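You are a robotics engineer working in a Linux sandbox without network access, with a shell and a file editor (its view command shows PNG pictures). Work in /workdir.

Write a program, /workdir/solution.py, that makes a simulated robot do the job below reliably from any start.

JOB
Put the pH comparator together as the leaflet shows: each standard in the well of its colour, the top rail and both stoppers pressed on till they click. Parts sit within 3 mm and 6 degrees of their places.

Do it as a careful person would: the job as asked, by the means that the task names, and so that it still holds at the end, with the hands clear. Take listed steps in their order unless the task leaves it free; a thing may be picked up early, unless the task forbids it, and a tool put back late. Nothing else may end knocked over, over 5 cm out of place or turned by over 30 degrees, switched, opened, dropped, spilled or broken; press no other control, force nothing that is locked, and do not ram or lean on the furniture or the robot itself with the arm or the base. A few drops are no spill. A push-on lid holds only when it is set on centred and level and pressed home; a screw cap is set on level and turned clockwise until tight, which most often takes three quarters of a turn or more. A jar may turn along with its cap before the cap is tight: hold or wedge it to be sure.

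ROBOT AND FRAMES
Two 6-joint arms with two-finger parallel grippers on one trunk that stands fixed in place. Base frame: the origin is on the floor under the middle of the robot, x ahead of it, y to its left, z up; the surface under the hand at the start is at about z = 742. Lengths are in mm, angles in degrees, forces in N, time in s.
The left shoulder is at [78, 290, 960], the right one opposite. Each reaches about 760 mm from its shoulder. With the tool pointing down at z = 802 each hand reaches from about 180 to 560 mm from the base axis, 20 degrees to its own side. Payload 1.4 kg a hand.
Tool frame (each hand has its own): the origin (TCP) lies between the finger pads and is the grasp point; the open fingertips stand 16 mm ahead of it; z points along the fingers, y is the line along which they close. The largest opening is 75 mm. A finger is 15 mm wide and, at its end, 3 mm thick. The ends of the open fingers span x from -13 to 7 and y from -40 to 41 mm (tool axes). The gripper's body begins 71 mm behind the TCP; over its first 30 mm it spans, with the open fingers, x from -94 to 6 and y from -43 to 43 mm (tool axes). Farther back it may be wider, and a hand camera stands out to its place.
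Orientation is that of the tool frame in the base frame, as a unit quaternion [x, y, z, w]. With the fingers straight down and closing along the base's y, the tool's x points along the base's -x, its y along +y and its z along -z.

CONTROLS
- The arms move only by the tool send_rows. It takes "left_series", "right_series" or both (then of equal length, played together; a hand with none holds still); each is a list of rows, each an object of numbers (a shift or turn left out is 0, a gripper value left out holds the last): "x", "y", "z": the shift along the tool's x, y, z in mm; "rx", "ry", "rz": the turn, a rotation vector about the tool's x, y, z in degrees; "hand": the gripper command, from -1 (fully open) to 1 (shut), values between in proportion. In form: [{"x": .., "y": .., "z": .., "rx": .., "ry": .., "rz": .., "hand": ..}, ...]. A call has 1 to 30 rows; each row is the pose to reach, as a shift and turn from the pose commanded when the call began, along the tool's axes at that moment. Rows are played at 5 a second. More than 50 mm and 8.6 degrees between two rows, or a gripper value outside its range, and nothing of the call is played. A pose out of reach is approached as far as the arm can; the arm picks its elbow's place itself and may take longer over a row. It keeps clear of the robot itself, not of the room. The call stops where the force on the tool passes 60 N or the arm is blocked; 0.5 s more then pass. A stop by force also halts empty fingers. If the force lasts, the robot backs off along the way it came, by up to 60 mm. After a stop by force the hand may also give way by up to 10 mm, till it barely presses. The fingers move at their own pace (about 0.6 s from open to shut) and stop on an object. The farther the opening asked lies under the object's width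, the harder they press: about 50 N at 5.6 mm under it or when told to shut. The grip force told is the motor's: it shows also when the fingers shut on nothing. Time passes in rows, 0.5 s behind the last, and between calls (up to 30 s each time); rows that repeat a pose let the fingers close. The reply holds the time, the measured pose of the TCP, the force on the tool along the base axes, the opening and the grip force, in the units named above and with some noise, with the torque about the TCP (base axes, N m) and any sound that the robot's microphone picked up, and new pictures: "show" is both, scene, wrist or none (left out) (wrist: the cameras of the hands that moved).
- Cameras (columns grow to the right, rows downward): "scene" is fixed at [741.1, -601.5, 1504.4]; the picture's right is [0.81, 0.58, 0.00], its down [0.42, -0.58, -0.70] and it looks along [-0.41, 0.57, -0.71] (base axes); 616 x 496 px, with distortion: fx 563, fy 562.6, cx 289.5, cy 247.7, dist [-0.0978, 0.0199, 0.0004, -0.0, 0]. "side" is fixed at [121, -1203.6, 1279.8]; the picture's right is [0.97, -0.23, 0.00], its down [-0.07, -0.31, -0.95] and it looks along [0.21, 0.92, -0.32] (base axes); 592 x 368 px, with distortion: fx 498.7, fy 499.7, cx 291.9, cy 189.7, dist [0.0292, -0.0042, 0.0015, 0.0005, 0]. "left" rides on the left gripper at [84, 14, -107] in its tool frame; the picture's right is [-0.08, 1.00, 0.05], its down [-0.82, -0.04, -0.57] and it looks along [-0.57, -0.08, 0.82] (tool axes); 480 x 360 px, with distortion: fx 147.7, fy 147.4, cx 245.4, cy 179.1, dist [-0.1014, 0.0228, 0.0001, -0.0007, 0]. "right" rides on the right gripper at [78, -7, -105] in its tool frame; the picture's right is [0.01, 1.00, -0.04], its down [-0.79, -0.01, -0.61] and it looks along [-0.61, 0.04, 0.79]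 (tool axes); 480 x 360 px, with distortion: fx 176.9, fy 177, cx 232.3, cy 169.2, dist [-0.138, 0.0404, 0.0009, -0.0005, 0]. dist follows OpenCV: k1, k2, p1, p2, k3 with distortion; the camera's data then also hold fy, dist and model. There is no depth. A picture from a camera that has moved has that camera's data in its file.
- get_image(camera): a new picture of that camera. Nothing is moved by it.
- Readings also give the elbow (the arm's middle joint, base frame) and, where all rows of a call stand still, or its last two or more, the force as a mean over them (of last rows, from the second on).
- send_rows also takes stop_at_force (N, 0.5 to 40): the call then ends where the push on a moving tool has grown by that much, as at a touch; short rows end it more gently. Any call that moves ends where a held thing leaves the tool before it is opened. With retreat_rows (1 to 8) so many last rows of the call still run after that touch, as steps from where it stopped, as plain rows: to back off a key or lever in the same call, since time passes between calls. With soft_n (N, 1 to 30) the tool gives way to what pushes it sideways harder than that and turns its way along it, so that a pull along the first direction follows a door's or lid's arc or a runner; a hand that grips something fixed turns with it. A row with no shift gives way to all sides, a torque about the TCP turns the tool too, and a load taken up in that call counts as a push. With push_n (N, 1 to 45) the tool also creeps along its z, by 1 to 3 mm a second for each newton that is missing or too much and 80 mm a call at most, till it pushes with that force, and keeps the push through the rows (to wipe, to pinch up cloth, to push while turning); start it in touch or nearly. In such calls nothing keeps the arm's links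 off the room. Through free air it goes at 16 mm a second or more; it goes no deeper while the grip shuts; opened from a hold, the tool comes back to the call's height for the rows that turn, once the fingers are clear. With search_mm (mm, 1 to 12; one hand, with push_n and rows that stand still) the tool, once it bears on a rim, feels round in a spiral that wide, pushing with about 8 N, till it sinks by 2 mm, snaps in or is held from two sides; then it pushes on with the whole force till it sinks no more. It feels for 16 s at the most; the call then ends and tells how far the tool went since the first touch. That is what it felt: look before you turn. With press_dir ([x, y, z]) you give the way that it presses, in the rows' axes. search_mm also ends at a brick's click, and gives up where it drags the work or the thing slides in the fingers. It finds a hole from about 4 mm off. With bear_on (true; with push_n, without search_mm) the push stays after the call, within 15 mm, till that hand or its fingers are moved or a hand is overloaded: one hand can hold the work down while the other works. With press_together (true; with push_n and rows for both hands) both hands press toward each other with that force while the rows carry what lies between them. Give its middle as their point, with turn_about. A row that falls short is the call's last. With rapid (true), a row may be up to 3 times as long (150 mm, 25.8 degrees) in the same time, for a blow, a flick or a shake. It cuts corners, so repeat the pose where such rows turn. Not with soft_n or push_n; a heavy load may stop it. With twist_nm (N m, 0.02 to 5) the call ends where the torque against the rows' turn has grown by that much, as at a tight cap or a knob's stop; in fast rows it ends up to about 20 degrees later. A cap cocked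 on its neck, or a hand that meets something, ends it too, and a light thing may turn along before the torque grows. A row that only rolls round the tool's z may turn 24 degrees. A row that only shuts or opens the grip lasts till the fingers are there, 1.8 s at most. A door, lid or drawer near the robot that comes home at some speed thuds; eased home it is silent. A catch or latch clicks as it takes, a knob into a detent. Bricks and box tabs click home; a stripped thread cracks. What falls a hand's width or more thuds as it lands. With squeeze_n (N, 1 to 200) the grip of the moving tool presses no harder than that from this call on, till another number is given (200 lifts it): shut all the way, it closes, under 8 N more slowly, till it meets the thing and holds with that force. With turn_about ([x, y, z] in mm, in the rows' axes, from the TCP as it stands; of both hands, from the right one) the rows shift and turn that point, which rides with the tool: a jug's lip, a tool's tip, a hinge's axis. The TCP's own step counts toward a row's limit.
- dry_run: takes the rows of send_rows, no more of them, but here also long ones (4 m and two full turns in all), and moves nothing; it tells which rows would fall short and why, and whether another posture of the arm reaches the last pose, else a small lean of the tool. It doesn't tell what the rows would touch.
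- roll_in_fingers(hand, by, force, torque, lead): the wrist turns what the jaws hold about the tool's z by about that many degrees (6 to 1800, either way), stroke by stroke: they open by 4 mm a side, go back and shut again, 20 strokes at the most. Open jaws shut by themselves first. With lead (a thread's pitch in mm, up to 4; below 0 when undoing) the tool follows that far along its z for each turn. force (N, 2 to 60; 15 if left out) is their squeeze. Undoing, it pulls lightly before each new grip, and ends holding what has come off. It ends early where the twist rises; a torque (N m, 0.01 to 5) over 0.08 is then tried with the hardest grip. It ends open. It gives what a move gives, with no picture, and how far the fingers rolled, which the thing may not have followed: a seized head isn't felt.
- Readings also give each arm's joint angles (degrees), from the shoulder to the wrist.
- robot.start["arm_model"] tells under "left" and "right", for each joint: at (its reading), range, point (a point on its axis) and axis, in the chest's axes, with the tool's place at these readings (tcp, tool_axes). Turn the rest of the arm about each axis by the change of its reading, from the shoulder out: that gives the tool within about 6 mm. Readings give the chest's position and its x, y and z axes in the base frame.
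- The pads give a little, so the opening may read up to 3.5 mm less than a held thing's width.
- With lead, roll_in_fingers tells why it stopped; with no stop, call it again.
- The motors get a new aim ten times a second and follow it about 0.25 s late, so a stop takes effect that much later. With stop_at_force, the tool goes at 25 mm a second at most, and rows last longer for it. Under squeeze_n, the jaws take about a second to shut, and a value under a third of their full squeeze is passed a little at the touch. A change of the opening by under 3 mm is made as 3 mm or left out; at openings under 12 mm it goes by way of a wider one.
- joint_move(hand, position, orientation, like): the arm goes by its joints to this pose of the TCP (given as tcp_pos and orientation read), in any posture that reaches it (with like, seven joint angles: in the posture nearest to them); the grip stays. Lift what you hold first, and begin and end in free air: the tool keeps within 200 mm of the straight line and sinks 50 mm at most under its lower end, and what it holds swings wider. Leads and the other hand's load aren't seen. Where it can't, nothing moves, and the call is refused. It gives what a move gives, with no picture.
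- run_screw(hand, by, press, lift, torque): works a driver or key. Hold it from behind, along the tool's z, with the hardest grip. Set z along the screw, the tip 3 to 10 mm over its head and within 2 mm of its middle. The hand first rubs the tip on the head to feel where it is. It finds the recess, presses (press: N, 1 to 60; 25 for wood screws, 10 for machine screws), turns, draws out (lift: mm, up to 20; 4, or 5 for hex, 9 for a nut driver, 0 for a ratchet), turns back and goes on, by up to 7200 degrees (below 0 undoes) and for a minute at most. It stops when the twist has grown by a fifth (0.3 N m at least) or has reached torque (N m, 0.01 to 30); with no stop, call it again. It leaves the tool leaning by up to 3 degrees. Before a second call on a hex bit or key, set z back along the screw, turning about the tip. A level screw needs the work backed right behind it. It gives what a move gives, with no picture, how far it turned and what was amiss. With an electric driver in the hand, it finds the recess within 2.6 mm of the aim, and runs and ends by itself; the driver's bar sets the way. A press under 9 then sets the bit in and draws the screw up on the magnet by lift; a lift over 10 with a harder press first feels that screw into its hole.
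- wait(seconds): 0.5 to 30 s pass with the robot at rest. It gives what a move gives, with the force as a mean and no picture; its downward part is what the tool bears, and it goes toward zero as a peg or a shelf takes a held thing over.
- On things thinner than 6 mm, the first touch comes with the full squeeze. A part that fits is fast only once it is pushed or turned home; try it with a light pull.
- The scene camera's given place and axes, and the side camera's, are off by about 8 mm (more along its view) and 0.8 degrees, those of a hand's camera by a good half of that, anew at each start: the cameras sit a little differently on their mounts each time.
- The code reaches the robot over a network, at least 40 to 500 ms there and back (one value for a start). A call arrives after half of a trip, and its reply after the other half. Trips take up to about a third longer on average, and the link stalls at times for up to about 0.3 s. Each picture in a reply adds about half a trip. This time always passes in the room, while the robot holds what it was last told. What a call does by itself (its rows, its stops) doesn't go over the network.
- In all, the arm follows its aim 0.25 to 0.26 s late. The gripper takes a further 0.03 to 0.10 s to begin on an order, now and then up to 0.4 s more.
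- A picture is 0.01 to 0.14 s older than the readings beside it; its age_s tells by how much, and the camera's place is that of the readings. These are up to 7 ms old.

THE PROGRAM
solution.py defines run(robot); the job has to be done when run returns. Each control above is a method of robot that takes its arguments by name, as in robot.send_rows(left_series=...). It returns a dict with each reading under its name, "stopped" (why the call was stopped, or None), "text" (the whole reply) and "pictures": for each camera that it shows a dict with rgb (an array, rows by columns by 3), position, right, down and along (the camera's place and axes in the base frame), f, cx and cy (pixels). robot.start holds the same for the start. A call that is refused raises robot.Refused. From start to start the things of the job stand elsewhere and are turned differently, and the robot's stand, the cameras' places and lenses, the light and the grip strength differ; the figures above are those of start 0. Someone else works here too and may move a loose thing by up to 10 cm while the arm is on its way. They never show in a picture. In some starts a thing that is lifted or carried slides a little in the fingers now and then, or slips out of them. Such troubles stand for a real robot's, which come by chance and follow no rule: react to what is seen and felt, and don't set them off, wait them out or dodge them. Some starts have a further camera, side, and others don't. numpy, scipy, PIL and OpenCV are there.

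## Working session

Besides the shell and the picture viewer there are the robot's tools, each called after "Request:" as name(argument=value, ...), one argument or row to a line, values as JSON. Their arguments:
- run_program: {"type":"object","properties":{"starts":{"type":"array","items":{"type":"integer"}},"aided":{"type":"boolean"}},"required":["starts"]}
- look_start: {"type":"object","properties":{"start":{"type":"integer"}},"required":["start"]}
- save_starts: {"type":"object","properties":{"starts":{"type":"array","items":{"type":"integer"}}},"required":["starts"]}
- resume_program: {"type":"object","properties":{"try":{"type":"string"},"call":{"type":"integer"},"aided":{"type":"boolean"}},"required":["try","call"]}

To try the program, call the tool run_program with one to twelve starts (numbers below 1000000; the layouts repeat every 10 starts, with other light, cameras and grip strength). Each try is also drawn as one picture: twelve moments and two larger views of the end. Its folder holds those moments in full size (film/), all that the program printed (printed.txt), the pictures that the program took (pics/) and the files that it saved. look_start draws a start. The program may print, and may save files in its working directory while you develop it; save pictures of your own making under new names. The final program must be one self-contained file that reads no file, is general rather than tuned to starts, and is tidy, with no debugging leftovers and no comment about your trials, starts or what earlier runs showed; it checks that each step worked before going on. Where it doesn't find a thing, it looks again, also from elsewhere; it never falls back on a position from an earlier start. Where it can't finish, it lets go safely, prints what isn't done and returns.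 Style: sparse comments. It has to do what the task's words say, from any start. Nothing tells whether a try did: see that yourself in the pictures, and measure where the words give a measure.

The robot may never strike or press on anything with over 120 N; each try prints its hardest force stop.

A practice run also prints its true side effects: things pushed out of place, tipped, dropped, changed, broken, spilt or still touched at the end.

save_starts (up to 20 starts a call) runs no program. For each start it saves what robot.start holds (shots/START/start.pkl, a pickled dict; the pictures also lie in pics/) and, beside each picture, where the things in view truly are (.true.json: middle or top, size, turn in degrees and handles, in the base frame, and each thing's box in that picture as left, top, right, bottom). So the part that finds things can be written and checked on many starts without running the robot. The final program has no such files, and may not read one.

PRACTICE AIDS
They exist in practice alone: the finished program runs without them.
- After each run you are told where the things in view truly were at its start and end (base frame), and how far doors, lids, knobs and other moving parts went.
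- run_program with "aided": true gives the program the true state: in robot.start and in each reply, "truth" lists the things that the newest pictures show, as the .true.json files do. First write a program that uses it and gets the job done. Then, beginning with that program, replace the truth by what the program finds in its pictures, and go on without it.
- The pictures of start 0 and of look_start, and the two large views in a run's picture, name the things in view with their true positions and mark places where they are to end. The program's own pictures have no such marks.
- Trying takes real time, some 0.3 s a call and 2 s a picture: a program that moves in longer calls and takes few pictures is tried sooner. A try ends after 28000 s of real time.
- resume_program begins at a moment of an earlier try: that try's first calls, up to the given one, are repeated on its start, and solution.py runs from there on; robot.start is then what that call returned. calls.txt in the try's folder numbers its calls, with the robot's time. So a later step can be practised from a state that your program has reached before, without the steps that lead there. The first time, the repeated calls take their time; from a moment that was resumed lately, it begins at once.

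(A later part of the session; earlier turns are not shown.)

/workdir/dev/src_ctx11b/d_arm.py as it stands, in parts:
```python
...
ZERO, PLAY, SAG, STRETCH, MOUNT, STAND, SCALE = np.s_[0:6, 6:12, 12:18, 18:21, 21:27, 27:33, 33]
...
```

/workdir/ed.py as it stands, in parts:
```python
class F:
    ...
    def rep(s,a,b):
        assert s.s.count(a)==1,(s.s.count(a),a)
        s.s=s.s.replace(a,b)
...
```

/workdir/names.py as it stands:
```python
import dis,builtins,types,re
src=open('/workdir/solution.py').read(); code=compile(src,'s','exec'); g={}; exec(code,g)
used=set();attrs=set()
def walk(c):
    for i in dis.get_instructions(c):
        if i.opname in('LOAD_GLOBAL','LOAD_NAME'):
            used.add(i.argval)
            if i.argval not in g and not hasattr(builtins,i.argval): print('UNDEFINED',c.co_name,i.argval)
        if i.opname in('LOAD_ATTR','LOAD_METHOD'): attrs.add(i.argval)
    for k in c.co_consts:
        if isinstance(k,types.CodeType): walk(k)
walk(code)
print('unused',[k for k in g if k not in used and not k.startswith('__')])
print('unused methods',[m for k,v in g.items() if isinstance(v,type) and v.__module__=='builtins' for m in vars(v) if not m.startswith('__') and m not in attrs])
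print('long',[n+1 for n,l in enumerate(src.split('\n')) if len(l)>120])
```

```bash
cd /workdir; sh o.sh 047_start153 | grep -A8 "opal screen right 27" | head -14 | cut -c1-300; python3 - <<'E'
from ed import F
with F('d_arm') as f:
    f.rep('''            if miss > most or self.force[2] > 4.5 or off[:, 2].min() > sunk or self.snapped:
                self.trim = trim
                return False
            self.trim = np.clip(self.trim + (q - self.q + self.x[PLAY] * self.lag) / min(k + 1.5, 3), -2, 2)
''','''            if miss > most and k or self.force[2] > 4.5 or off[:, 2].min() > sunk or self.snapped:
                self.trim = trim
                return False
            step = (q - self.q + self.x[PLAY] * self.lag) / min(k + 1.5, 3)
            self.trim = np.clip(self.trim + step, -2, 2) if miss < most else np.zeros(6)
''')
E
sh fin.sh; python3 names.py; cat src/a_geom.py src/b_kit.py
```

```text
opal screen right 27 22 2.1 0.8 check [-0.3 0 -0.4] 0.47 0.69 0.6 gap 3.0 off [-0.6 -0.3 0]
 lean 27 8.6 2.5 1.1 lean 27 8.1 1.6 
 in hand [-0.1 -0.1 0 1.8 0 -0.4] 0.43 0.6 10.5 at [10.7 -0.5 28.6 10.1 -0.5 27.4] rub [11.2 -0.4 22 9.2 -0.4 21.5] gap 3.0 off [1.1 9.9 -0.6]
regrip [1.1 9.9 -0.6 -2.6 -0.3 -0.1] 
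 in hand [0.2 -1 0.1 -0.5 -0.2 0.4] 0.46 0.62 3.7 3.5 2.4 5.1 4.7 3.9 3.6 3.5 3.5 at [3.9 1.7 25 3.4 1.7 24.8] rub [5.6 2.3 25.9 5.2 2.3 24.7] !! it got away from the fingers
opal screen: it got away from the fingers
found [147 88 -6] 90 0
opal screen: no hand reaches the place to press
opal screen: no hand reaches the place to press
1959 solution.py
unused ['run']
unused methods []
long []
"""Assemble the pH comparator with two soft arms guided by their hand cameras.

All planning is done in the kit's frame: the origin lies on the board under the green well, x points
from the wells to the screen's slot, y toward the red well, z up. The wells are 30 units apart, so a
unit is about a millimetre; each arm measures the true scale along with its own errors.
"""
import itertools

import cv2
import numpy as np
from numpy.linalg import inv, norm
from scipy.linalg import block_diag
from scipy.optimize import linear_sum_assignment
from scipy.spatial.transform import Rotation

DOWN = np.diag([-1.0, 1.0, -1.0])
UP = np.array([0.0, 0.0, 1.0])


class Trouble(Exception):
    """The job can't go on."""


class Setback(Trouble):
    """A step did not work out, but may do so when tried anew."""


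# ---------------------------------------------------------------- geometry

def pose(p=(0, 0, 0), R=np.eye(3)):
    p, R = np.asarray(p, float), np.asarray(R, float)
    T = np.zeros(np.broadcast_shapes(p.shape[:-1], R.shape[:-2]) + (4, 4))
    T[..., :3, :3], T[..., :3, 3], T[..., 3, 3] = R, p, 1
    return T


def apply(T, X):
    shift = T[:3, 3] if T.ndim == 2 else T[..., None, :3, 3]
    return np.asarray(X, float) @ np.swapaxes(T[..., :3, :3], -1, -2) + shift


def turn(vector):
    return cv2.Rodrigues(np.radians(np.asarray(vector, float)))[0]


def about(axis, angle):
    a = np.radians(angle)
    R = np.zeros(np.shape(a) + (3, 3))
    i, j = (axis + 1) % 3, (axis + 2) % 3
    R[..., axis, axis] = 1
    R[..., i, i] = R[..., j, j] = np.cos(a)
    R[..., j, i] = np.sin(a)
    R[..., i, j] = -R[..., j, i]
    return R


def aim(yaw, pitch=0.0, roll=0.0):
    """Tool orientation with the fingers down, swung by pitch toward the heading yaw."""
    return about(2, yaw) @ about(1, -np.asarray(pitch)) @ about(0, roll) @ DOWN


def nudged(T, v):
    return pose(T[:3, 3] + v[:3], turn(v[3:]) @ T[:3, :3])


def shifted(T, d):
    return pose(T[..., :3, 3] + d, T[..., :3, :3])


def offset(A, B):
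    """The shift and turn that take pose B to pose A."""
    return np.r_[A[:3, 3] - B[:3, 3], Rotation.from_matrix(A[:3, :3] @ B[:3, :3].T).as_rotvec(degrees=True)]


def heading(v):
    return np.degrees(np.arctan2(v[..., 1], v[..., 0]))


def tilt(T):
    return np.degrees(np.arccos(np.clip(T[..., 2, 2], -1, 1)))


def wrap(a, period=360):
    return (a + period / 2) % period - period / 2


def grid(*axes):
    return np.array(list(itertools.product(*axes)), float).T


def jacobian(f, x, h=1e-3):
    r = f(x)
    return r, np.array([(f(x + h * e) - r) / h for e in np.eye(len(x))]).T


def circle(centre, r, n):
    """Edge samples: each row holds a point and the edge's direction there."""
    a = (np.arange(n) + 0.5) * 2 * np.pi / n
    return np.c_[centre + r * np.c_[np.cos(a), np.sin(a), 0 * a], -np.sin(a), np.cos(a), 0 * a]


def line(a, b, spacing):
    a, d = np.array(a, float), np.subtract(b, a)
    n = max(1, int(round(norm(d) / spacing)))
    return np.c_[a + (np.arange(n)[:, None] + 0.5) / n * d, np.tile(d / norm(d), (n, 1))]


def rectangle(x0, x1, y0, y1, z, spacing):
    c = [(x0, y0, z), (x1, y0, z), (x1, y1, z), (x0, y1, z)]
    return np.concatenate([line(c[i - 1], c[i], spacing) for i in range(4)])


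class Box:
    def __init__(self, x0, x1, y0, y1, z0, z1):
        self.lo, self.hi = np.array([x0, y0, z0], float), np.array([x1, y1, z1], float)

    def distance(self, X):
        d = np.maximum(self.lo - X, X - self.hi)
        return norm(np.maximum(d, 0), axis=-1) + np.minimum(d.max(-1), 0)

    def hides(self, eye, X, grow):
        d = eye - X + 1e-9
        a, b = (self.lo - grow - X) / d, (self.hi + grow - X) / d
        return np.maximum(np.minimum(a, b).max(-1), 0) < np.minimum(np.maximum(a, b).min(-1), 1)

    def edges(self, eye, spacing):
        (x0, y0, z0), (x1, y1, z1) = self.lo, self.hi
        return np.concatenate([rectangle(x0, x1, y0, y1, z, spacing) for z in (z0, z1)]
                              + [line((x, y, z0), (x, y, z1), spacing) for x in (x0, x1) for y in (y0, y1)])


class Cylinder:
    def __init__(self, r, z0, z1, y=0.0):
        self.r, self.z0, self.z1, self.c = r, z0, z1, np.array([0.0, y])
        self.lo, self.hi = np.array([-r, y - r, z0]), np.array([r, y + r, z1])

    def distance(self, X):
        a = norm(X[..., :2] - self.c, axis=-1) - self.r
        b = np.maximum(self.z0 - X[..., 2], X[..., 2] - self.z1)
        return np.hypot(np.maximum(a, 0), np.maximum(b, 0)) + np.minimum(np.maximum(a, b), 0)

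    def hides(self, eye, X, grow):
        d = eye - X + 1e-9
        a, b = (self.z0 - grow - X[..., 2]) / d[..., 2], (self.z1 + grow - X[..., 2]) / d[..., 2]
        lo, hi = np.maximum(np.minimum(a, b), 0), np.minimum(np.maximum(a, b), 1)
        e, d = X[..., :2] - self.c, d[..., :2]
        t = np.clip(-(e * d).sum(-1) / (d * d).sum(-1), lo, hi)
        return (lo < hi) & (norm(e + t[..., None] * d, axis=-1) < self.r + grow)

    def edges(self, eye, spacing):
        out = [circle((*self.c, z), self.r, max(8, int(6.3 * self.r / spacing))) for z in (self.z0, self.z1)]
        d = eye[:2] - self.c
        for side in (-1, 1):
            a = np.arctan2(d[1], d[0]) + side * np.arccos(min(1, self.r / (norm(d) + 1e-9)))
            e = self.c + self.r * np.array([np.cos(a), np.sin(a)])
            out.append(line((*e, self.z0), (*e, self.z1), spacing))
        return np.concatenate(out)


class Thing:
    """A rigid body of boxes and cylinders; T is its pose, or None while it is not found."""

    def __init__(self, name, solids, marks=(), spacing=2.5, T=None):
        self.name, self.kind = name, name.split()[-1]
        self.solids, self.marks, self.spacing, self.T = solids, list(marks), spacing, T
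        self.radius, self.length, self.height = np.max([s.hi for s in solids], axis=0)
        self.round = self.radius == self.length
        self.feet = np.outer((-1, 1), (0, self.length - self.radius, 0))
        self.corners = grid((-self.radius, self.radius), (-self.length, self.length), (0, self.height)).T

    @property
    def middle(self):
        return apply(self.T, UP * self.height / 2)

    def half_width(self, direction):
        """Half of what it measures between pads that close along a direction of its own frame."""
        return self.radius if abs(direction[2]) < 0.5 else (self.height - self.solids[0].lo[2]) / 2

    def at(self, T):
        return Thing(self.name, self.solids, self.marks, self.spacing, T)

    def distance(self, X):
        X = apply(inv(self.T), X)
        return np.min([s.distance(X) for s in self.solids], axis=0)

    def hides(self, eye, X, grow):
        back = inv(self.T)
        eye, X = apply(back, eye), apply(back, X)
        return np.any([s.hides(eye, X, grow) for s in self.solids], axis=0)

    def edges(self, eye):
        """The edge samples, in the body's own frame, that it doesn't hide from eye."""
        eye = apply(inv(self.T), eye)
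        E = np.concatenate([s.edges(eye, self.spacing) for s in self.solids] + self.marks)
        return E[~np.any([s.hides(eye, E[:, :3], -0.25) for s in self.solids], axis=0)]


# ---------------------------------------------------------------- the kit

HUES = {"purple": 279, "blue": 227, "teal": 180, "green": 117, "yellow": 49, "orange": 20, "red": 358}
RINGS = np.array([(0, 30 * i, 26.0) for i in range(-3, 4)])
# The mouths of the racks' holes and, with their radii, those of the wider sockets in the cell holder and the block.
HOLES = np.array([(56.1 * k - 157.2, y, 14.4) for y, n in ((238.3, 3), (299, 4)) for k in range(n)])
HOLDER_SOCKETS = [((x, -201.1, 12.7), 9.7) for x in (-82.3, -16.8)]
BLOCK_SOCKETS = [((-40.3, y, 20), r) for y, r in ((14.9, 9.6), (74.8, 9.6), (-67.4, 13.4))]
TABLE_Z = -7.7
BOARD = Box(-194.1, 113.1, -354.3, 354.3, TABLE_Z, 0)
# The racks, cell holder, rail rests and screen clips that are part of the board.
RACKS = Thing(
    "work board",
    [Box(-171.1, 25.1, 284.8, 313.2, 0, 14.4), Box(-171.1, -30.8, 224.1, 252.5, 0, 14.4),
     Box(-98.7, -0.3, -217.7, -184.5, 0, 12.7)]
    + [Box(-156.9, -119.9, y - 5.6, y + 5.6, 0, 11.4) for y in (98.2, -60.9)]
    + [Box(-165.5, -148.1, y - 7.2, y + 7.2, 0, 16) for y in (-179.7, -310.4)],
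    [circle(c, 7.4, 10) for c in HOLES] + [circle(c, r, 12) for c, r in HOLDER_SOCKETS]
    + [rectangle(-194.1, 113.1, -354.3, 354.3, 0, 14)],
    spacing=7, T=pose())
BLOCK = Thing(
    "comparator block",
    [Box(-58.8, -17.6, -126.1, 126.1, 0, 20), Box(-17.6, 27.1, -126.1, 126.1, 0, 25.5),
     Cylinder(8.1, 25.5, 66.4, -116.1), Cylinder(8.1, 25.5, 66.4, 116.1)],
    [circle(c, r, n) for c in RINGS for r, n in ((7.0, 12), (11.1, 16))]
    + [circle(c, r, 16) for c, r in BLOCK_SOCKETS]
    + [circle((0, y, 66.4), 4.1, 8) for y in (-116.1, 116.1)]
    + [rectangle(13.2, 17.7, -101.9, 101.9, 25.5, 10), line((-10.6, -105, 26), (-10.6, 105, 26), 10)],
    spacing=7, T=pose())
OVER_Z, SAFE_Z = 74, 95
SHAPES = {
    "screen": ([Box(-1.85, 1.85, -100.5, 100.5, 0, 56.1)], [], 5),
    "standard": ([Cylinder(6.85, 1, 44.5), Cylinder(6.95, 44.5, 57.2)], [], 2.5),
    "rail": ([Box(-9.15, 9.15, -125, 125, 8.7, 20.2)] + [Cylinder(3.7, 0, 8.7, y) for y in (-116.1, 116.1)], [], 4),
    "cell": ([Cylinder(9.2, 0, 48.3)], [], 2.5),
    "stopper": ([Cylinder(7.3, 0, 7.2), Cylinder(10.15, 7.2, 18.5)], [], 2.5),
    "bottle": ([Cylinder(12.8, 0, 36.6), Cylinder(7.25, 41.8, 54.1)], [], 2.5),
}
# Heights at which a part may come to rest on the parts that were put in before it.
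PERCHES = {"rail": (56, 64), "stopper": (49.5, 55.8)}

# The finger's outline, station by station: z, x from, x to, thickness (tool frame, mm).
FINGER = np.array([[16, -2, 6, 2.5], [5, -10, 6, 4.5], [-6, -18, 6, 7], [-35, -39, 7, 16],
                   [-53, -55, 7, 23], [-60, -90, 7, 24], [-71, -90, 7, 24]])
TIP = np.array([2.0, 0, 16])
```

```bash
cd /workdir; cat src/c_vis.py src/c_wfind.py
```

```text
# ---------------------------------------------------------------- pictures

class View:
    """A picture with its lens; T is the camera's pose."""

    def __init__(self, picture):
        self.image = picture["rgb"].astype(np.float32)
        self.size = np.array(self.image.shape[1::-1])
        self.f = np.array([picture["f"], picture.get("fy", picture["f"])])
        self.c = np.array([picture["cx"], picture["cy"]])
        self.dist = np.array(picture.get("dist", np.zeros(5)))
        axes = np.c_[picture["right"], picture["down"], picture["along"]]
        self.T = pose(picture["position"], Rotation.from_matrix(axes).as_matrix())
        self.mask = np.zeros(self.image.shape[:2], np.uint8)
        r = np.linspace(0, 4, 400)
        bent = r * (1 + self.dist[0] * r ** 2 + self.dist[1] * r ** 4 + self.dist[4] * r ** 6)
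        n = np.argmax((np.gradient(bent) <= 0) | (bent * self.f[0] > 0.55 * norm(self.size)) | (r == 4))
        self.radii = bent[:n], r[:n]

    @property
    def eye(self):
        return self.T[:3, 3]

    def lens(self, X):
        z = np.maximum(X[..., 2], 1e-3)
        x, y = X[..., 0] / z, X[..., 1] / z
        valid = x * x + y * y <= self.radii[1][-1] ** 2
        r = np.minimum(x * x + y * y, self.radii[1][-1] ** 2)
        k1, k2, p1, p2, k3 = self.dist
        g = 1 + r * (k1 + r * (k2 + r * k3))
        return np.stack([x * g + valid * (2 * p1 * x * y + p2 * (r + 2 * x * x)),
                         y * g + valid * (p1 * (r + 2 * y * y) + 2 * p2 * x * y)], -1) * self.f + self.c

    def project(self, X, T=None):
        T = self.T if T is None else T
        return self.lens((X - T[:3, 3]) @ T[:3, :3])

    def on_plane(self, u, z):
        v = (np.asarray(u, float) - self.c) / self.f
        r = norm(v, axis=-1, keepdims=True) + 1e-9
        d = np.concatenate([v * np.interp(r, *self.radii) / r, np.ones_like(r)], -1) @ self.T[:3, :3].T
        return self.eye + d * (z - self.eye[2]) / d[..., 2:]

    def sample(self, u, image=None):
        image = self.image if image is None else image
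        n = u.size // 2
        flat = np.zeros((n // 1000 + 1, 1000, 2), np.float32)
        flat.reshape(-1, 2)[:n] = np.clip(u.reshape(-1, 2), -9, 9999)
        out = cv2.remap(image, flat, None, cv2.INTER_LINEAR, borderMode=cv2.BORDER_REPLICATE)
        return out.reshape(-1, *image.shape[2:])[:n].reshape(u.shape[:-1] + image.shape[2:])

    def clear(self, u, margin=2):
        return ((u > margin) & (u < self.size - 1 - margin)).all(-1) & (self.sample(u, self.mask) == 0)

    def sees(self, X, things):
        seen = self.clear(self.project(X))
        for thing in things:
            seen &= ~thing.hides(self.eye, X, 1.0 if thing.kind in SHAPES else -0.3)
        return seen

    def across(self, X, along):
        """The pixels of edge samples and the normals to the edges there."""
        u = self.project(X)
        t = self.project(X + 0.2 * along) - u
        return u, t[..., ::-1] * [1, -1] / (norm(t, axis=-1, keepdims=True) + 1e-9)

    def contrast(self, u, n):
        """How clearly, from 0 to 1, an edge with normal n passes through pixel u."""
        g = norm(self.sample(u + n) - self.sample(u - n), axis=-1)
        return self.clear(u) * g / (g + 30)

    def match(self, X, along, reach):
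        """Seek edges across the projected samples: their pixels, normals and strengths from 0 to 1."""
        u, n = self.across(X, along)
        t = n[:, ::-1] * [-1, 1]
        k = np.arange(-reach - 1.5, reach + 1.51, 0.5)
        across = u[:, None] + k[:, None] * n[:, None]
        I = sum(self.sample(across + s * t[:, None]) for s in (-0.7, 0, 0.7)) / 3
        g = norm(I[:, 4:] + I[:, 3:-1] - I[:, 1:-3] - I[:, :-4], axis=2) / 5.2
        k = k[3:-3]
        peak = (g[:, 1:-1] >= g[:, :-2]) & (g[:, 1:-1] > g[:, 2:])
        score = peak * np.sqrt(g[:, 1:-1]) * np.exp(-0.5 * (k / reach) ** 2)
        i, j = np.arange(len(X)), score.argmax(1)
        a, b, c = g[i, j], g[i, j + 1], g[i, j + 2]
        d = np.clip(k[j] + 0.25 * (a - c) / np.minimum(a - 2 * b + c, -1e-6), -reach, reach)
        return u + n * d[:, None], n, peak.any(1) * np.clip((b - 1.5) / 6, 0, 1)


class Matches:
    """The edges of one thing as found in one view."""

    def __init__(self, view, thing, others, reach):
        E = thing.edges(view.eye)
        E = E[view.sees(apply(thing.T, E[:, :3]), others)]
        self.view, self.X = view, E[:, :3]
        self.u, self.n, self.strength = view.match(apply(thing.T, self.X), E[:, 3:] @ thing.T[:3, :3].T, reach)
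        self.weight = self.strength / (1 + (self.miss(thing.T) / (0.22 * reach)) ** 2)

    def miss(self, T, camera=None):
        return ((self.view.project(apply(T, self.X), camera) - self.u) * self.n).sum(1)

    def residual(self, T, camera=None):
        return self.miss(T, camera) * np.sqrt(self.weight) / 0.6


def seen_edges(view, thing, others):
    """A thing's edge samples that the view shows: points and directions."""
    E = thing.edges(view.eye)
    E = np.c_[apply(thing.T, E[:, :3]), E[:, 3:] @ thing.T[:3, :3].T]
    return E[view.sees(E[:, :3], others)]


def best_shift(view, E):
    """Some of the edge samples and their pixels, after the one shift of them all that fits the picture best."""
    u, n = view.across(E[:, :3], E[:, 3:])
    shifts = grid(*[np.arange(-15, 16, 1.5)] * 2).T
    span = norm(view.project(E[:, :3] + E[:, 3:]) - u, axis=1)
    some = np.s_[::len(E) // 12 + 1]
    return E[some, :3], u[some] + shifts[(view.contrast(u + shifts[:, None], n) @ span).argmax()]


def locate_camera(view, spread, block, parts, thorough):
    """Fit view.T, whose covariance is spread, and the block's place on the board to their edges.

    Returns what the picture tells about the camera, as an information matrix and vector, or None.
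    """
    T0, B0 = view.T, block.T

    def poses(v):
        return nudged(B0, np.r_[v[6:8], 0, 0, 0, v[8]]), nudged(T0, v[:6])

    def fit(reaches, loose, slid, points=(), pixels=()):
        prior, v = inv(block_diag(spread + loose, block.spread + np.diag([slid, slid, slid / 3]) ** 2)), np.zeros(9)

        def solve(residual):
            r, A = jacobian(lambda x: residual(*poses(x)).ravel(), v)
            return v - np.linalg.solve(A.T @ A + prior, A.T @ r + prior @ v), A.T @ A + prior

        for _ in range(4 if len(points) else 0):
            v = solve(lambda B, T: view.project(apply(B @ inv(B0), points), T) - pixels)[0]
        for reach in reaches:
            B, view.T = poses(v)
            a = Matches(view, block.at(B), parts + [RACKS], reach)
            b = Matches(view, RACKS, parts + [block.at(B)], reach)
            v, info = solve(lambda B, T: np.r_[a.residual(B, T), b.residual(RACKS.T, T)])
        view.T = T0
        support = min((a.weight.sum() + b.weight.sum()) / (len(a.X) + len(b.X) + 20),
                      (a.weight.sum() + 50) / (len(a.X) + 50))
        return support - 0.03 * (len(points) > 0), v, inv(info), spread + loose

    fits, wide = [fit((3, 2, 2), 0, 0)], (6, 5, 4, 3, 2, 2, 2)
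    if thorough or fits[0][0] < 0.5:
        E = seen_edges(view, block, parts)
        both = np.r_[E, seen_edges(view, RACKS, parts + [block])]
        if len(both) > 40:
            fits.append(fit(wide, np.diag([1.5] * 3 + [0.7] * 3) ** 2, 0, *best_shift(view, both)))
        if len(E) > 100:
            fits.append(fit(wide, 0, 5, *best_shift(view, E)))
    if thorough or max(f[0] for f in fits) < 0.45:
        rings = find_rings(view, apply(B0, RINGS[3]), 170, range(-60, 61, 2))
        if rings:
            fits.append(fit(wide, 0, 0 if thorough else 50, apply(B0, RINGS[list(rings)]), list(rings.values())))
    view.support, v, spreads, prior = max(fits, key=lambda f: f[0])
    if view.support < (0.4 if thorough else 0.34):
        view.support = 0
        return None
    (block.T, view.T), block.spread = poses(v), spreads[6:, 6:] + np.diag([0.1, 0.1, 0.03]) ** 2
    return inv(spreads[:6, :6]) - inv(prior), inv(spreads[:6, :6]) @ v[:6]


def hue_strength(rgb, hue):
    a, b = rgb[..., 0] - (rgb[..., 1] + rgb[..., 2]) / 2, 0.866 * (rgb[..., 1] - rgb[..., 2])
    c, s = float(np.cos(np.radians(hue))), float(np.sin(np.radians(hue)))
    return np.maximum(0, a * c + b * s - 1.3 * np.abs(b * c - a * s))


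def find_rings(view, centre, half, yaws):
    """Seek the row of coloured wells on the level plane round centre: {ring's index: pixel}."""
    step, pad = 1.5, 90
    g = np.arange(-half, half, step)
    u = view.project(np.stack(np.broadcast_arrays(centre[0] + g[:, None], centre[1] + g, centre[2]), -1))
    top = view.sample(u) * view.clear(u)[..., None]
    r = np.hypot(*np.mgrid[-12:13, -12:13]) * step
    ring, rest = np.exp(-0.5 * ((r - 9.5) / 2.5) ** 2), 2.0 * (r < 4) + ((r > 14) & (r < 18))
    maps = [cv2.filter2D(hue_strength(top, h), -1, ring / ring.sum() - rest / rest.sum()) for h in HUES.values()]
    soft = [np.pad(np.sqrt(np.maximum(cv2.dilate(m, np.ones((3, 3))), 0)), pad) for m in maps]
    best, n = -1, len(g)
    for yaw, pitch in itertools.product(np.radians(yaws), np.arange(26, 36)):
        steps = np.round(np.arange(-3, 4)[:, None] * pitch / step * [-np.sin(yaw), np.cos(yaw)]).astype(int)
        total = sum(m[pad + i:pad + i + n, pad + j:pad + j + n] for m, (i, j) in zip(soft, steps))
        if total.max() > best:
            best, cells = total.max(), np.unravel_index(total.argmax(), total.shape) + steps
    rings = {}
    for k, (i, j) in enumerate(cells):
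        if 3 <= min(i, j) and max(i, j) < n - 3:
            near = maps[k][i - 3:i + 4, j - 3:j + 4]
            if near.max() > 4:
                rings[k] = u[i - 3:i + 4, j - 3:j + 4].reshape(-1, 2)[near.argmax()]
    return rings if len(rings) >= 5 else {}


# ---------------------------------------------------------------- finding parts

def edge_map(views, z, xs, ys):
    """The edges that the views agree on at height z, each as strength * exp(2i * direction of its normal)."""
    total, weight = np.zeros((len(xs), len(ys)), np.complex64), np.full((len(xs), len(ys)), 0.03, np.float32)
    for view in views:
        i, j = (np.flatnonzero(abs(g - e) < 1.3 * view.eye[2]) for g, e in zip((xs, ys), view.eye))
        i, j = i[:len(i) // 5 * 5], j[:len(j) // 5 * 5]
        if len(i) and len(j):
            X = np.stack(np.broadcast_arrays(xs[i[2::5], None], ys[j[2::5]], z), -1)
            u, far = view.project(X), norm(view.eye - X, axis=-1)
            w = view.clear(u, 6) * ((view.eye[2] - z) / far) ** 2 * (200 / far) ** 2
            w = w * cv2.erode((w > 0).astype(np.uint8), None, borderValue=0)
            u, w = (cv2.resize(a.astype(np.float32), (len(j), len(i))) for a in (u, w))
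            top = cv2.remap(view.image, u, None, cv2.INTER_LINEAR)
            g = np.square(cv2.Sobel(top, -1, 0, 1) + 1j * cv2.Sobel(top, -1, 1, 0)).sum(-1)
            window = np.s_[i[0]:i[-1] + 1, j[0]:j[-1] + 1]
            total[window] += w * g / (abs(g) + 50 ** 2)
            weight[window] += w
    return total / weight


def outline_peaks(edges, outline, yaws, allowed):
    """The allowed places for a level outline in an edge map, the best first: (score, row, column, yaw)."""
    best, angle = np.zeros(edges.shape, np.float32), np.zeros(edges.shape)
    half = int(abs(outline[:, :2]).max() * 1.1) + 2
    for yaw in yaws:
        R, kernel = about(2, yaw), np.zeros((2 * half + 1,) * 2, np.complex64)
        cells = np.round(outline[:, :3] @ R.T).astype(int) + half
        np.add.at(kernel, (cells[:, 0], cells[:, 1]), -np.exp(2j * np.radians(heading(outline[:, 3:]) + yaw)))
        score = sum(cv2.filter2D(f(edges).copy(), -1, f(kernel).copy()) for f in (np.real, np.imag)) / len(outline)
        angle[score > best], best = yaw, np.maximum(best, score)
    i, j = np.nonzero((best == cv2.dilate(best, np.ones((15, 15)))) & (best > 0.11) & allowed)
    return sorted(zip(best[i, j], i, j, angle[i, j]), reverse=True)


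def fit_pose(thing, views, others, doubt, reaches=(3, 2, 2), axes=None):
    """Fit a thing to the views. doubt is how far it may shift along and turn about axes. Returns pose and support."""
    axes = pose(thing.T[:3, 3]) if axes is None else axes
    local, prior, v = inv(axes) @ thing.T, np.diag(np.maximum(doubt, 1e-3) ** -2.0), np.zeros(6)
    for reach in reaches:
        found = [Matches(view, thing.at(axes @ nudged(pose(), v) @ local), others, reach) for view in views]
        r, A = jacobian(lambda x: np.concatenate([m.residual(axes @ nudged(pose(), x) @ local) for m in found]), v)
        v = v - np.linalg.solve(A.T @ A + prior, A.T @ r + prior @ v)
    return axes @ nudged(pose(), v) @ local, sum(m.weight.sum() for m in found) / (len(r) + 10)


def refit(thing, views, others, axes, guesses):
    """The best fit from several guesses, each a nudge along and about axes, its doubt and a handicap."""
    fits = [fit_pose(thing.at(axes @ nudged(pose(), v) @ inv(axes) @ thing.T), views, others, doubt, (4, 3, 2, 2), axes)
            for v, doubt, _ in guesses]
    return fits[np.argmax([fit[1] - guess[2] for fit, guess in zip(fits, guesses)])]


def colour(views, thing, z, others):
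    """The median hue, saturation and value of a thing's side at height z, or of its top."""
    found = []
    for view in views:
        eye = apply(inv(thing.T), view.eye) - z * UP
        toward = eye * [1, thing.round, 0]
        toward /= norm(toward) + 1e-9
        if z >= thing.height or toward @ eye > 0.3 * norm(eye):
            X = apply(thing.T, [z * UP + toward * thing.radius * (z < thing.height)])
            found += list(view.sample(view.project(X))[view.sees(X, others)])
    return cv2.cvtColor(np.float32([[np.median(found or [(0, 0, 0)], axis=0)]]), cv2.COLOR_RGB2HSV)[0, 0]


def slid_by(view, standard):
    """How much lower than it is thought to be a standard's coloured body is seen to begin under its cap."""
    toward, slides = apply(inv(standard.T), view.eye) * [1, 1, 0], np.arange(0, 24, 0.5)
    X = np.outer(standard.solids[0].z1 - slides, UP) + standard.radius * toward / norm(toward)
    rgb = view.sample(view.project(apply(standard.T, X)))
    tint = np.minimum(hue_strength(rgb, HUES[standard.name.split()[0]]) / (rgb.max(-1) + 12), 0.3)
    return slides[np.cumsum((0.15 - tint) * (rgb.max(-1) > 35)).argmax()]


def graduation(views, cell, z):
    """How clearly a thin line shows round a cell at height z."""
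    E, found = circle(z * UP, cell.radius, 24), [0]
    X, along = apply(cell.T, E[:, :3]), E[:, 3:] @ cell.T[:3, :3].T
    for view in views:
        u, n = view.across(X, along)
        ridge = abs(2 * view.sample(u) - view.sample(u + 1.2 * n) - view.sample(u - 1.2 * n)).mean(1)
        found += list(ridge[view.clear(u) & ~cell.hides(view.eye, X, -0.2)])
    return np.mean(found)


def paleness(views, part, z):
    """How pale a round part looks all over at height z, as a share of its picture's white."""
    found, X = [], apply(part.T, circle(z * UP, 5.5, 12)[:, :3])
    for view in views:
        lights = view.sample(view.project(X))[view.clear(view.project(X))].min(1)
        if len(lights) > 5:
            found.append(np.percentile(lights, 15) / np.percentile(view.image.min(2), 95))
    return np.mean(found or [0])


def upper_face(rail):
    """A frame in the middle of the rail's uppermost face with z out of it, and half of that face's width."""
    half = rail.half_width(UP)
    extents = np.array([half, rail.radius] * 2)
    faces = rail.T @ pose((rail.height - half) * UP, about(1, (0, 90, 180, 270))) @ pose(np.outer(extents, UP))
    k = faces[:, 2, 2].argmax()
    return faces[k], extents[k - 1]


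def blemishes(rail, views, others):
    """How clearly edges run across and along the rail's uppermost face, which in its true pose has none."""
    face, half = upper_face(rail)
    X = apply(face, grid(np.linspace(-1, 1, 7) * (half - 5), np.linspace(-119, 119, 240), (0,)).T).reshape(7, -1, 3)
    worst = []
    for k, facing in enumerate((0.2, 0.6)):
        seen = np.array([view.sees(X, others) & ((view.eye - X) @ face[:3, 2] > facing * norm(view.eye - X, axis=-1))
                         for view in views])
        edges = seen * [view.contrast(*view.across(X, face[:3, k])) for view in views]
        worst.append((edges.sum((0, k + 1)) / (seen.sum((0, k + 1)) + 1)).max())
    return np.array(worst)


def rail_likeness(rail, views, others):
    """Credit for the rail showing a plain face, being sunk into nothing and, once rolled over, showing its pins."""
    body, *pins = (apply(rail.T, solid.edges(UP, 3)[:, :3]) for solid in rail.solids)
    X = np.concatenate([body, *pins])
    ground = TABLE_Z * (BOARD.distance(X * [1, 1, 0]) > 0)
    sunk = max((ground - X[:, 2]).max(), *(-thing.distance(body).min() for thing in others))
    credit = -0.03 * max(0, sunk - 2) - 0.4 * np.maximum(blemishes(rail, views, others) - (0.3, 0.18), 0).sum()
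    if tilt(rail.T) > 70:
        found = [0.4]
        for view in views:
            E = seen_edges(view, rail, others)
            E = E[apply(inv(rail.T), E[:, :3])[:, 2] < 7]
            found += list(view.contrast(*view.across(E[:, :3], E[:, 3:])))
        credit += 0.5 * (np.mean(found) - 0.45)
    return credit


def likeness(part, views, others):
    """Credit for a round part showing one even colour in all views and, for a cell, its green tint and its mark."""
    def green(rgb):
        return rgb @ (-1, 1.6, -0.6) / (rgb.mean(-1) + 10)

    X = apply(part.T, grid((-3, 3), (-3, 3), np.linspace(11, max(0.6 * part.height, 15), 4)).T)
    lights, tints = [], []
    for view in views:
        rgb = view.sample(view.project(X))[view.sees(X, others)]
        lights += list(rgb.mean(1))
        tints += list(green(rgb) - np.median(green(view.image[::8, ::8][view.mask[::8, ::8] == 0])))
    credit = -0.0015 * max(0, np.ptp(np.percentile(lights or [0, 255], (15, 85))) - 60)
    if part.kind == "cell":
        upper, lower = (max(graduation(views, part, z + dz) for dz in (-0.8, 0, 0.8))
                        for z in (33.8, part.height - 33.8))
        credit += 1.5 * np.clip(np.percentile(tints or [0], 25), -0.04, 0.05) + 0.005 * np.clip(upper - lower, -8, 8)
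    return credit


def looks_right(part, views, others):
    """Whether the colours and marks at the part's pose are the part's own."""
    top = part.height - 5 * (tilt(part.T) > 30)
    (hue, tint, light), side = (colour(views, part, z, others) for z in (top, 0.65 * part.height))
    if part.kind == "rail":
        along = [colour(views, part.at(part.T @ pose(0.8 * p - 3 * UP)), part.height, others)
                 for p in np.linspace(*part.feet, 5)]
        return sum(0 < light < 135 and tint * light < 16 + 0.12 * light for _, tint, light in along) >= 2
    if part.kind == "bottle":
        return tint > 0.3 and abs(wrap(hue)) < 25
    return tint < 0.26 and light > 115 and (part.kind != "standard" or side[1] > 0.33)


def sort_standards(parts):
    """Share out the poses found among the standards so that the hues seen there fit best."""
    found = [(part.T, part.hue) for part in parts if part.T is not None]
    misfit = wrap(np.subtract.outer([hue for _, hue in found], [HUES[part.name.split()[0]] for part in parts]))
    for part in parts:
        part.T = None
    for i, j in zip(*linear_sum_assignment(np.minimum(misfit ** 2, 40 ** 2))):
        if abs(misfit[i, j]) < 25:
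            parts[j].T, parts[j].hue = found[i]


def is_free(part, things):
    """Whether the other things leave room for a part in its pose."""
    core = apply(part.T, np.outer(np.linspace(13 if part.round else 0.8 * part.height, 0.8 * part.height, 6), UP))
    return all(t.distance(core if t.kind in SHAPES else core[-1]).min() > min(part.radius, 6) - 1
               and (tilt(part.T) < 60 or t.distance(apply(part.T, part.feet)).min() > -3) for t in things)


def attitudes(part, fallen):
    """The ways in which a part may rest: its poses over the ground and its top outline, with its height and yaws."""
    r, l, h = part.solids[-1 if part.round else 0].hi
    outline, yaws = (circle(0, r, 64), [0]) if part.round else (rectangle(-r, r, -l, l, 0, 1), range(0, 180, 2))
    ways = [([pose()], outline, h, yaws)]
    half = part.half_width(UP)
    lying = pose(R=about(2, np.arange(0, 360, 30))) @ pose(part.radius * UP, about(1, 90)) @ pose((half - h) * UP)
    if fallen and part.kind == "stopper":
        ways.append(([pose(h * UP, about(1, 180)), *lying], outline, h - part.solids[0].hi[2], yaws))
    elif fallen:
        flank = rectangle(-half, half, -part.length, part.length, 0, 1)
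        ways.append((lying[::6], flank, part.radius * (2 - part.round), range(0, 180, 5 if part.round else 2)))
    if fallen and part.kind == "rail":
        # On its back, or propped on its pins and an edge.
        rolled = pose(np.outer((half, 11, 11, 12, 12), UP), about(1, (180, 58, -58, 35, -35))) @ pose((half - h) * UP)
        ways.append((rolled, outline, 2 * half, yaws))
    return ways


def rough_poses(part, views, things, xs, ys, fallen):
    """Where the part's outline shows: (score, axes, pose in them, doubt along and about them)."""
    grounds = [0, TABLE_Z] + fallen * [7.5, 14.4, 22, *PERCHES.get(part.kind, ())]
    rim = BOARD.distance(np.stack(np.broadcast_arrays(xs[:, None], ys, TABLE_Z / 2), -1))
    for (poses, outline, height, yaws), ground in itertools.product(attitudes(part, fallen), grounds):
        z, allowed = ground + 1.5 * (part.kind == "rail"), rim < 3 if ground >= 0 else (rim > -3) | (not part.round)
        peaks = outline_peaks(edge_map(views, z + height, xs, ys), outline, yaws, allowed)
        for score, i, j, yaw in peaks[:30 if part.round else 4]:
            axes = pose((xs[i], ys[j], z), about(2, yaw))
            if ground >= 0 and score < 0.25:
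                continue
            spine = np.linspace(*apply(axes, part.feet), 9)
            if ground > 0 and min(thing.distance(spine).min() for thing in things) > 25:
                continue
            for rest in poses:
                propped = abs(rest[2, 2]) < 0.5 and ground > 0
                doubt = {"screen": (3, 5, 0.5, 0.3, 0, 2), "rail": (3, 5, 3, 1, 10 * (20 < tilt(rest) < 80), 2)}
                doubt = doubt.get(part.kind, (3, 3, 4 * propped, 0, 8 * propped, 10))
                yield score * (0.7 if ground > 0 else 1), axes, rest, doubt
    if fallen and part.round:
        # It may also lean in the mouth of its seat or in a socket that is too wide for it.
        sockets = HOLDER_SOCKETS + [(apply(part.seat.base.T, c), r) for c, r in BLOCK_SOCKETS]
        mouths = [(apply(part.seat.T, part.seat.depth * UP), 0)] + [(c, 8) for c, r in sockets if r > part.radius + 1]
        for (mouth, sunk), yaw, lean in itertools.product(mouths, range(0, 360, 30), (15, 30, 45)):
            rest = pose(R=about(1, lean)) @ pose(-sunk * UP)
            yield 0.35, pose(mouth - 3 * UP, about(2, yaw)), rest, (2, 2, 3, 8, 8, 0)


def candidates(part, views, things, xs, ys, fallen):
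    """Poses at which the views may show the part: (merit, pose, the views that show it best)."""
    for score, axes, rest, doubt in rough_poses(part, views, things, xs, ys, fallen):
        guess = part.at(axes @ rest)
        showing = [view for view in views if view.clear(view.project(guess.middle))]
        near = sorted(showing, key=lambda view: norm(view.eye - guess.middle))[:6]
        if near and is_free(guess, things) and (not part.round or looks_right(guess, near, things)):
            guess.T, support = fit_pose(guess, near, things, doubt, (3, 3, 2, 2)[bool(tilt(rest) < 1):], axes)
            if support > 0.15 and part.round and 5 < tilt(rest) < 60:
                guess.T, support = fit_pose(guess, near, things, doubt)
            if support > 0.15 and is_free(guess, things) and looks_right(guess, near, things):
                refuted = sum(norm((T - guess.T)[:3, 3]) < 12 and T[:3, 2] @ guess.T[:3, 2] > 0.8 for T in part.refuted)
                judge = likeness if part.round else rail_likeness
                credit = 0 if part.kind == "screen" else judge(guess, near, things)
                yield support * score ** 0.3 + credit - 0.07 * refuted, guess.T, near
```

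```bash
cd /workdir; cat src/e_plan.py
```

```text
# ---------------------------------------------------------------- planning

# For each kind: the height that the fingers reach down from, and how deep under it they may pinch.
PINCHES = {"screen": (56, (12,)), "standard": (57, (7, 9.5)), "rail": (20.2, (5.5,)), "cell": (48.3, (7, 10)),
           "stopper": (18.5, (5.3,)), "bottle": (36.6, (6.5,))}
MIDDLE = np.array([-100, 0, 0])
# Where on its rests or the racks the rail can lie on its side with room under it for a finger, and its yaw there.
BEDS = [((-138.4, 19, 11.4), 0), ((-145, 268, 14.4), 0), ((-5, 299, 14.4), 90)]
# Degrees that the block turns for each unit that it is slid and each unit that the fingers are off its middle.
SWERVE = 0.014


class Spot:
    """A place for a part on the block or the board, at some depth under the opening that leads to it.

    entries are the poses, in the spot's frame, in which the part may be let go; rest is the one that it then takes.
    """

    def __init__(self, base, local, depth, entries, rest=np.eye(4), price=12):
        self.base, self.local, self.depth, self.price = base, local, depth, price
        self.entries, self.rest = entries.reshape(-1, 4, 4), rest
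        self.over = max(OVER_Z - local[2, 3], depth + 14)

    @property
    def T(self):
        return self.base.T @ self.local


def turns(part):
    """The turns that leave a part as it is."""
    return pose(R=about(2, np.arange(0, 360, 10 if part.round else 180)))


def tipped(part, *angles):
    """The part's poses when tipped over the lower edge of its body, to all sides."""
    edge = np.array([(np.sign(a) * part.solids[0].hi[0], 0, part.solids[0].lo[2]) for a in angles])
    return turns(part)[:, None] @ pose(edge, about(1, angles)) @ pose(-edge)


def hand_points(arm, gap):
    points = []
    for z in (16, 11, 5, -1, -7, -15, -25, -35, -45, -53, -60):
        x0, x1, thick = (np.interp(-z, -FINGER[:, 0], FINGER[:, k]) for k in (1, 2, 3))
        ys = np.outer((-1, 1), (gap / 2, gap / 2 + thick)).ravel()
        points.append(grid(np.linspace(x0, x1, 2 + int((x1 - x0) / 9)), ys, (z,)).T)
    points += [grid(np.linspace(-94, 7, 8), np.linspace(-45, 45, 7), (-65,)).T, grid((-94, 7), (-45, 0, 45), (-101,)).T,
               grid((-75, -13), (-30, 30), (-140, -200)).T, grid((25, 45), (-12, 12), (-100,)).T,
               grid(*[(-15, 0, 15)] * 3).T + arm.bracket[:3, 3] + [6, 0, -6]]
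    return np.concatenate(points) / arm.x[SCALE]


def clearance(X, things):
    """For each set of points, the least distance to the things, the bench and the leaflet behind it."""
    d = np.minimum(X[..., 2] - TABLE_Z, 0.85 * (165 + 0.6 * X[..., 2] - X[..., 0]))
    low = X[..., 2] < SAFE_Z + 10
    if low.any():
        P = X[low]
        middle, span = P.mean(0), norm(P - P.mean(0), axis=1).max() + 20
        near = [BOARD] + [thing for thing in things if thing.distance(middle) < span]
        d[low] = np.min([d[low]] + [thing.distance(P) for thing in near], axis=0)
    return d.min(-1)


def pinching(point, R, depth):
    """Tool poses that have a point between the pads, depth behind their tips."""
    return pose(point - (R @ np.c_[2 - 0.364 * depth, 0 * depth, 16 - depth][..., None])[..., 0], R)


def top_grips(part):
    """Holds from over the part's top, or over the face that a rolled rail turns up."""
    top, depths = PINCHES[part.kind]
    frame = upper_face(part)[0] @ pose((3.5 - top) * UP) if part.kind == "rail" and tilt(part.T) > 45 else part.T
    pitches = -20, -10, 0, 8, 15, 21, 27, 33, 39, 45, 48.5, 50, 55, 60
    pitch, depth, along = grid(pitches, depths, (0,) if part.round else range(-90, 91, 15))
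    holds = pinching(np.c_[0 * along, along, top - depth], aim(90, pitch), depth)
    price = ((pitch - 15) / 15) ** 2 + 30 * (pitch > 50) + 0.3 * (max(depths) - depth) + (along / 30) ** 2
    # A rail on its side is held in another way from its other end.
    for table in np.split(frame @ turns(part)[:, None] @ holds, 1 if abs(frame[:3, 2] @ part.T[:3, 2]) > 0.5 else 2):
        yield table, price


def fallen_grips(part):
    """Holds on a round part that lies on its side or stands on its head."""
    (top, depths), lying = PINCHES[part.kind], bool(tilt(part.T) < 140)
    level = about(2, heading(part.T[:3, 2])) @ about(1, (tilt(part.T) - 90) * lying)
    across = [top - depths[0]] + [top / 2, top / 4] * (top > 30), range(0, 360, 180 if lying else 30)
    endwise = [part.height - part.half_width(UP)], (90, 270)
    for zs, yaws in [across] + [endwise] * lying:
        yaw, pitch, z = grid(yaws, (-42, -38, -33, -20, -10, 0, 10, 20, 30, 38, 43, 47), zs)
        s, c = np.sin(np.radians(pitch)), np.cos(np.radians(pitch))
        depth = np.minimum((part.radius - 2 - 4 * abs(s)) / (c + 0.364 * s), 5)
        T = pinching(apply(part.T, np.outer(z, UP)), level @ aim(yaw, pitch), depth)
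        yield T[None], (pitch / 30) ** 2 + (zs[0] - z) / 8


def grips(part):
    """Tables of tool poses on the part and their columns' prices; a column is one hold, turned round the part."""
    if tilt(part.T) < 60 or not part.round:
        yield from top_grips(part)
    if tilt(part.T) > 30 and part.round:
        yield from fallen_grips(part)


def stance_costs(arm, T, shifts, radius, margin, things):
    """What tool poses cost with the fingers margin clear of a radius. They must stay in reach when shifted."""
    q = arm.joints_for(T)
    room = np.min([arm.linkage.room(q)] + [arm.room(shifted(T, d)) + 1.5 for d in shifts], axis=0)
    ok, cost = room > 3, np.full(room.shape, np.inf)
    free = clearance(apply(T[ok], hand_points(arm, 2 * (radius + margin))), things)
    tight = 30 / np.clip(free, 1e-3, margin + 3) ** 2 + 15 / margin ** 2
    cost[ok] = np.where(free > 0.8, tight + (8 / room[ok]) ** 2 + (q[ok][:, 5] / 90) ** 2, np.inf)
    return cost + sum(25 * np.exp(-(norm(q - bad, axis=-1) / 15) ** 2) for bad in arm.shunned)


def takings(arm, T, half, things):
    """For each column of tool poses: the cost, pose and opening of its best one."""
    margins = (3, 5, 8)
    cost = np.concatenate([stance_costs(arm, T, [OVER_Z * UP], half, margin, things) for margin in margins])
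    k, i = np.divmod(cost.argmin(0), len(T))
    return cost.min(0), T[i, np.arange(len(i))], 2 * (half + np.take(margins, k)) * arm.x[SCALE]


def easy_to_take(arms, part, things):
    return any((takings(arm, table, part.half_width((inv(part.T) @ table[0, 0])[:, 1]), things)[0] + price).min() < 18
               for arm, (table, price) in itertools.product(arms, grips(part)))


def landings(arm, part, spot, holds, things):
    """For each hold: the cost of bringing the part to a spot, and the entry that suits best."""
    lean = abs(tilt(spot.entries) - tilt(spot.rest))[:, None]
    # A bar that enters leaning is let go at the opening and pushed upright.
    leaning = (lean[..., None] > 1) * (spot.depth > 0 and not part.round)
    height = leaning * (spot.depth - 3)
    P = shifted(spot.T @ spot.entries[:, None], height * UP)
    shifts = [(spot.over - height) * UP, leaning * (UP - P[..., :3, 2]) * (part.height - 8) + 15 * UP]
    cost = stance_costs(arm, P @ holds, shifts, part.half_width(holds[0, :, 1]), 3, things) + 6 * (lean > 1) + lean / 3
    cost[:, (spot.depth > 0) & (abs(holds[:, 2, 1]) > 0.5)] = np.inf
    return cost.min(0), spot.entries[cost.argmin(0)]


def best_poke(arms, point, things, shifts=()):
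    """The cheapest way to bring shut fingertips to a point: arm and tool pose."""
    yaw, pitch = grid(range(-180, 180, 10), range(5, 54, 3))
    T = pose(point - aim(yaw, pitch) @ TIP, aim(yaw, pitch))
    cost = np.array([stance_costs(arm, T, [25 * UP, *shifts], -5, 5, things) + (pitch / 12) ** 2 for arm in arms])
    if cost.min() == np.inf:
        raise Setback("no hand reaches the place to press")
    k, i = divmod(cost.argmin(), len(T))
    return arms[k], T[i]


def best_carry(arms, part, spots, things):
    """For each spot, the cheapest way for one of the arms to take the part there: cost, arm, tool pose, opening."""
    ways = [(np.inf, None, None, None)] * len(spots)
    for arm, (table, price) in itertools.product(arms, grips(part)):
        holds = inv(part.T) @ table[0]
        cost, T, gap = takings(arm, table, part.half_width(holds[0, :, 1]), things)
        ok = np.flatnonzero(cost < np.inf)
        for n, spot in enumerate(spots if len(ok) else ()):
            total = (cost + price)[ok] + landings(arm, part, spot, holds[ok], things)[0]
            if total.min() < ways[n][0]:
                ways[n] = total.min(), arm, T[ok[total.argmin()]], gap[ok[total.argmin()]]
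    return ways


def best_draw(arms, block, drawn, waiting, seated):
    """By which free hole and how far to draw the block nearer, for the sake of the next part and the long ones."""
    holes = [hole for hole in np.r_[RINGS[[3, 2, 4]], [BLOCK_SOCKETS[0][0]]]
             if all(norm(part.seat.local[:2, 3] - hole[:2]) > 5 for part in seated)]
    draws = [(RINGS[3], 0), *itertools.product(holes, range(12, 49, 6))]
    moved = [block.at(block.T @ pose(hole - (length, 0, 0), about(2, SWERVE * hole[1] * length)) @ pose(-hole))
             for hole, length in draws]
    X = np.concatenate([apply(thing.T, thing.edges(1000 * UP)[:, :3]) for thing in [RACKS, *waiting]])
    strays = drawn + [offset(there.T, block.T) for there in moved]
    shift, turn = norm(strays[:, :2], axis=1), abs(strays[:, 5])
    barred = np.array([there.distance(X).min() < 12 for there in moved]) | (shift > 49) | (turn > 12)
    costs = 0.12 * shift + 0.2 * turn + np.r_[0, 2 + 999 * barred[1:]]
    for part in waiting[:1] + [part for part in waiting[1:] if not part.round]:
        seats = [Spot(there, part.seat.local, part.seat.depth, part.seat.entries) for there in moved]
        things = [thing for thing in [RACKS, *waiting] if thing is not part]
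        costs += [min(way[0], 40) for way in best_carry(arms, part, seats, things)]
    print('costs', np.minimum(costs, 99).round())  # DBG
    return draws[costs.argmin()]


def open_places(things, room, count):
    """Places on the board with that much room round them, the first in reach of both arms, the rest far apart."""
    X = grid(range(-170, 90, 15), range(-270, 220, 15), (0,)).T
    X = X[np.min([thing.distance(X + 8 * UP) for thing in things], axis=0) > room]
    places, far = [], -norm(X - MIDDLE, axis=1)
    for _ in range(min(count, len(X))):
        places.append(X[far.argmax()])
        far = norm(X[:, None] - places, axis=2).min(1) - 0.3 * norm(X - MIDDLE, axis=1)
    return places


def vacant(spots, part, things):
    spine = np.linspace(*part.feet, 30) + 12 * UP
    parts = [thing for thing in things if thing.kind in SHAPES]
    return [spot for spot in spots if all(p.distance(apply(spot.T, spine)).min() > part.radius + 4 for p in parts)]


def standing_spots(part, block, things):
    """Places where a part can stand for a while."""
    if part.kind == "standard":
        spots = ([Spot(RACKS, pose(c * (1, 1, 0)), c[2], turns(part), price=5) for c in HOLES]
                 + [Spot(block, pose(c - 12.5 * UP), 12.5, tipped(part, -8, 0, 8)) for c, _ in BLOCK_SOCKETS])
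    elif part.kind == "screen":
        spots = [Spot(RACKS, pose((-156.8, y, 0)), 16, turns(part)) for y in (-245, -225, -265)]
    elif part.kind == "rail":
        spots = [Spot(RACKS, pose((-138.4, y, 2.7)), 0, tipped(part, -44, -36, 0, 36, 44)) for y in (19, -5, 42)]
    else:
        spots = [Spot(RACKS, pose(p), 0, tipped(part, -8, 0, 8)) for p in open_places(things, 26, 10)]
    return vacant(spots, part, things)


def lying_spots(part, things):
    """Places where a part can lie on its side, a round one with its foot away from the robot."""
    half, tips = part.half_width(UP), np.array([0, -12, 12] if part.round else [0, -18, 18, -25, 25])
    heights = part.radius * np.cos(np.radians(tips)) + half * np.sin(np.radians(abs(tips)))
    lies = pose(np.outer(heights, UP), about(1, tips - 90)) @ pose((half - part.height) * UP)
    if part.round:
        places = itertools.product(open_places(things, part.height / 2 + 10, 6), (-80, -40, 0, 40, 80))
    else:
        places = [(p, yaw + turned) for p, yaw in BEDS for turned in (0, 180) if part.kind == "rail"]
    entries = lies @ turns(part)[::3 if part.round else 1, None]
    return vacant([Spot(RACKS, pose(p, about(2, yaw)), 0, entries, lies[0]) for p, yaw in places], part, things)


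def route(arms, part, seat, things):
    """The cheapest way to a part's seat, if need be over spots where it is taken anew.

    Returns the whole cost and, for the first carry, the spot, arm, tool pose and opening.
    """
    goals = [(0, seat)]

    def cheapest(T):
        ways = best_carry(arms, part.at(T), [spot for _, spot in goals], things)
        ways = [(cost + more, spot, *way) for (cost, *way), (more, spot) in zip(ways, goals)]
        return min(ways, key=lambda way: way[0])

    best = cheapest(part.T)
    for spots in standing_spots(part, seat.base, things), lying_spots(part, things) if tilt(part.T) > 30 else []:
        if best[0] > 15 and spots:
            onward = [(cheapest(spot.T @ spot.rest)[0] + spot.price, spot) for spot in spots]
            goals += sorted((goal for goal in onward if goal[0] < best[0]), key=lambda goal: goal[0])[:12]
            best = cheapest(part.T)
    return best
```

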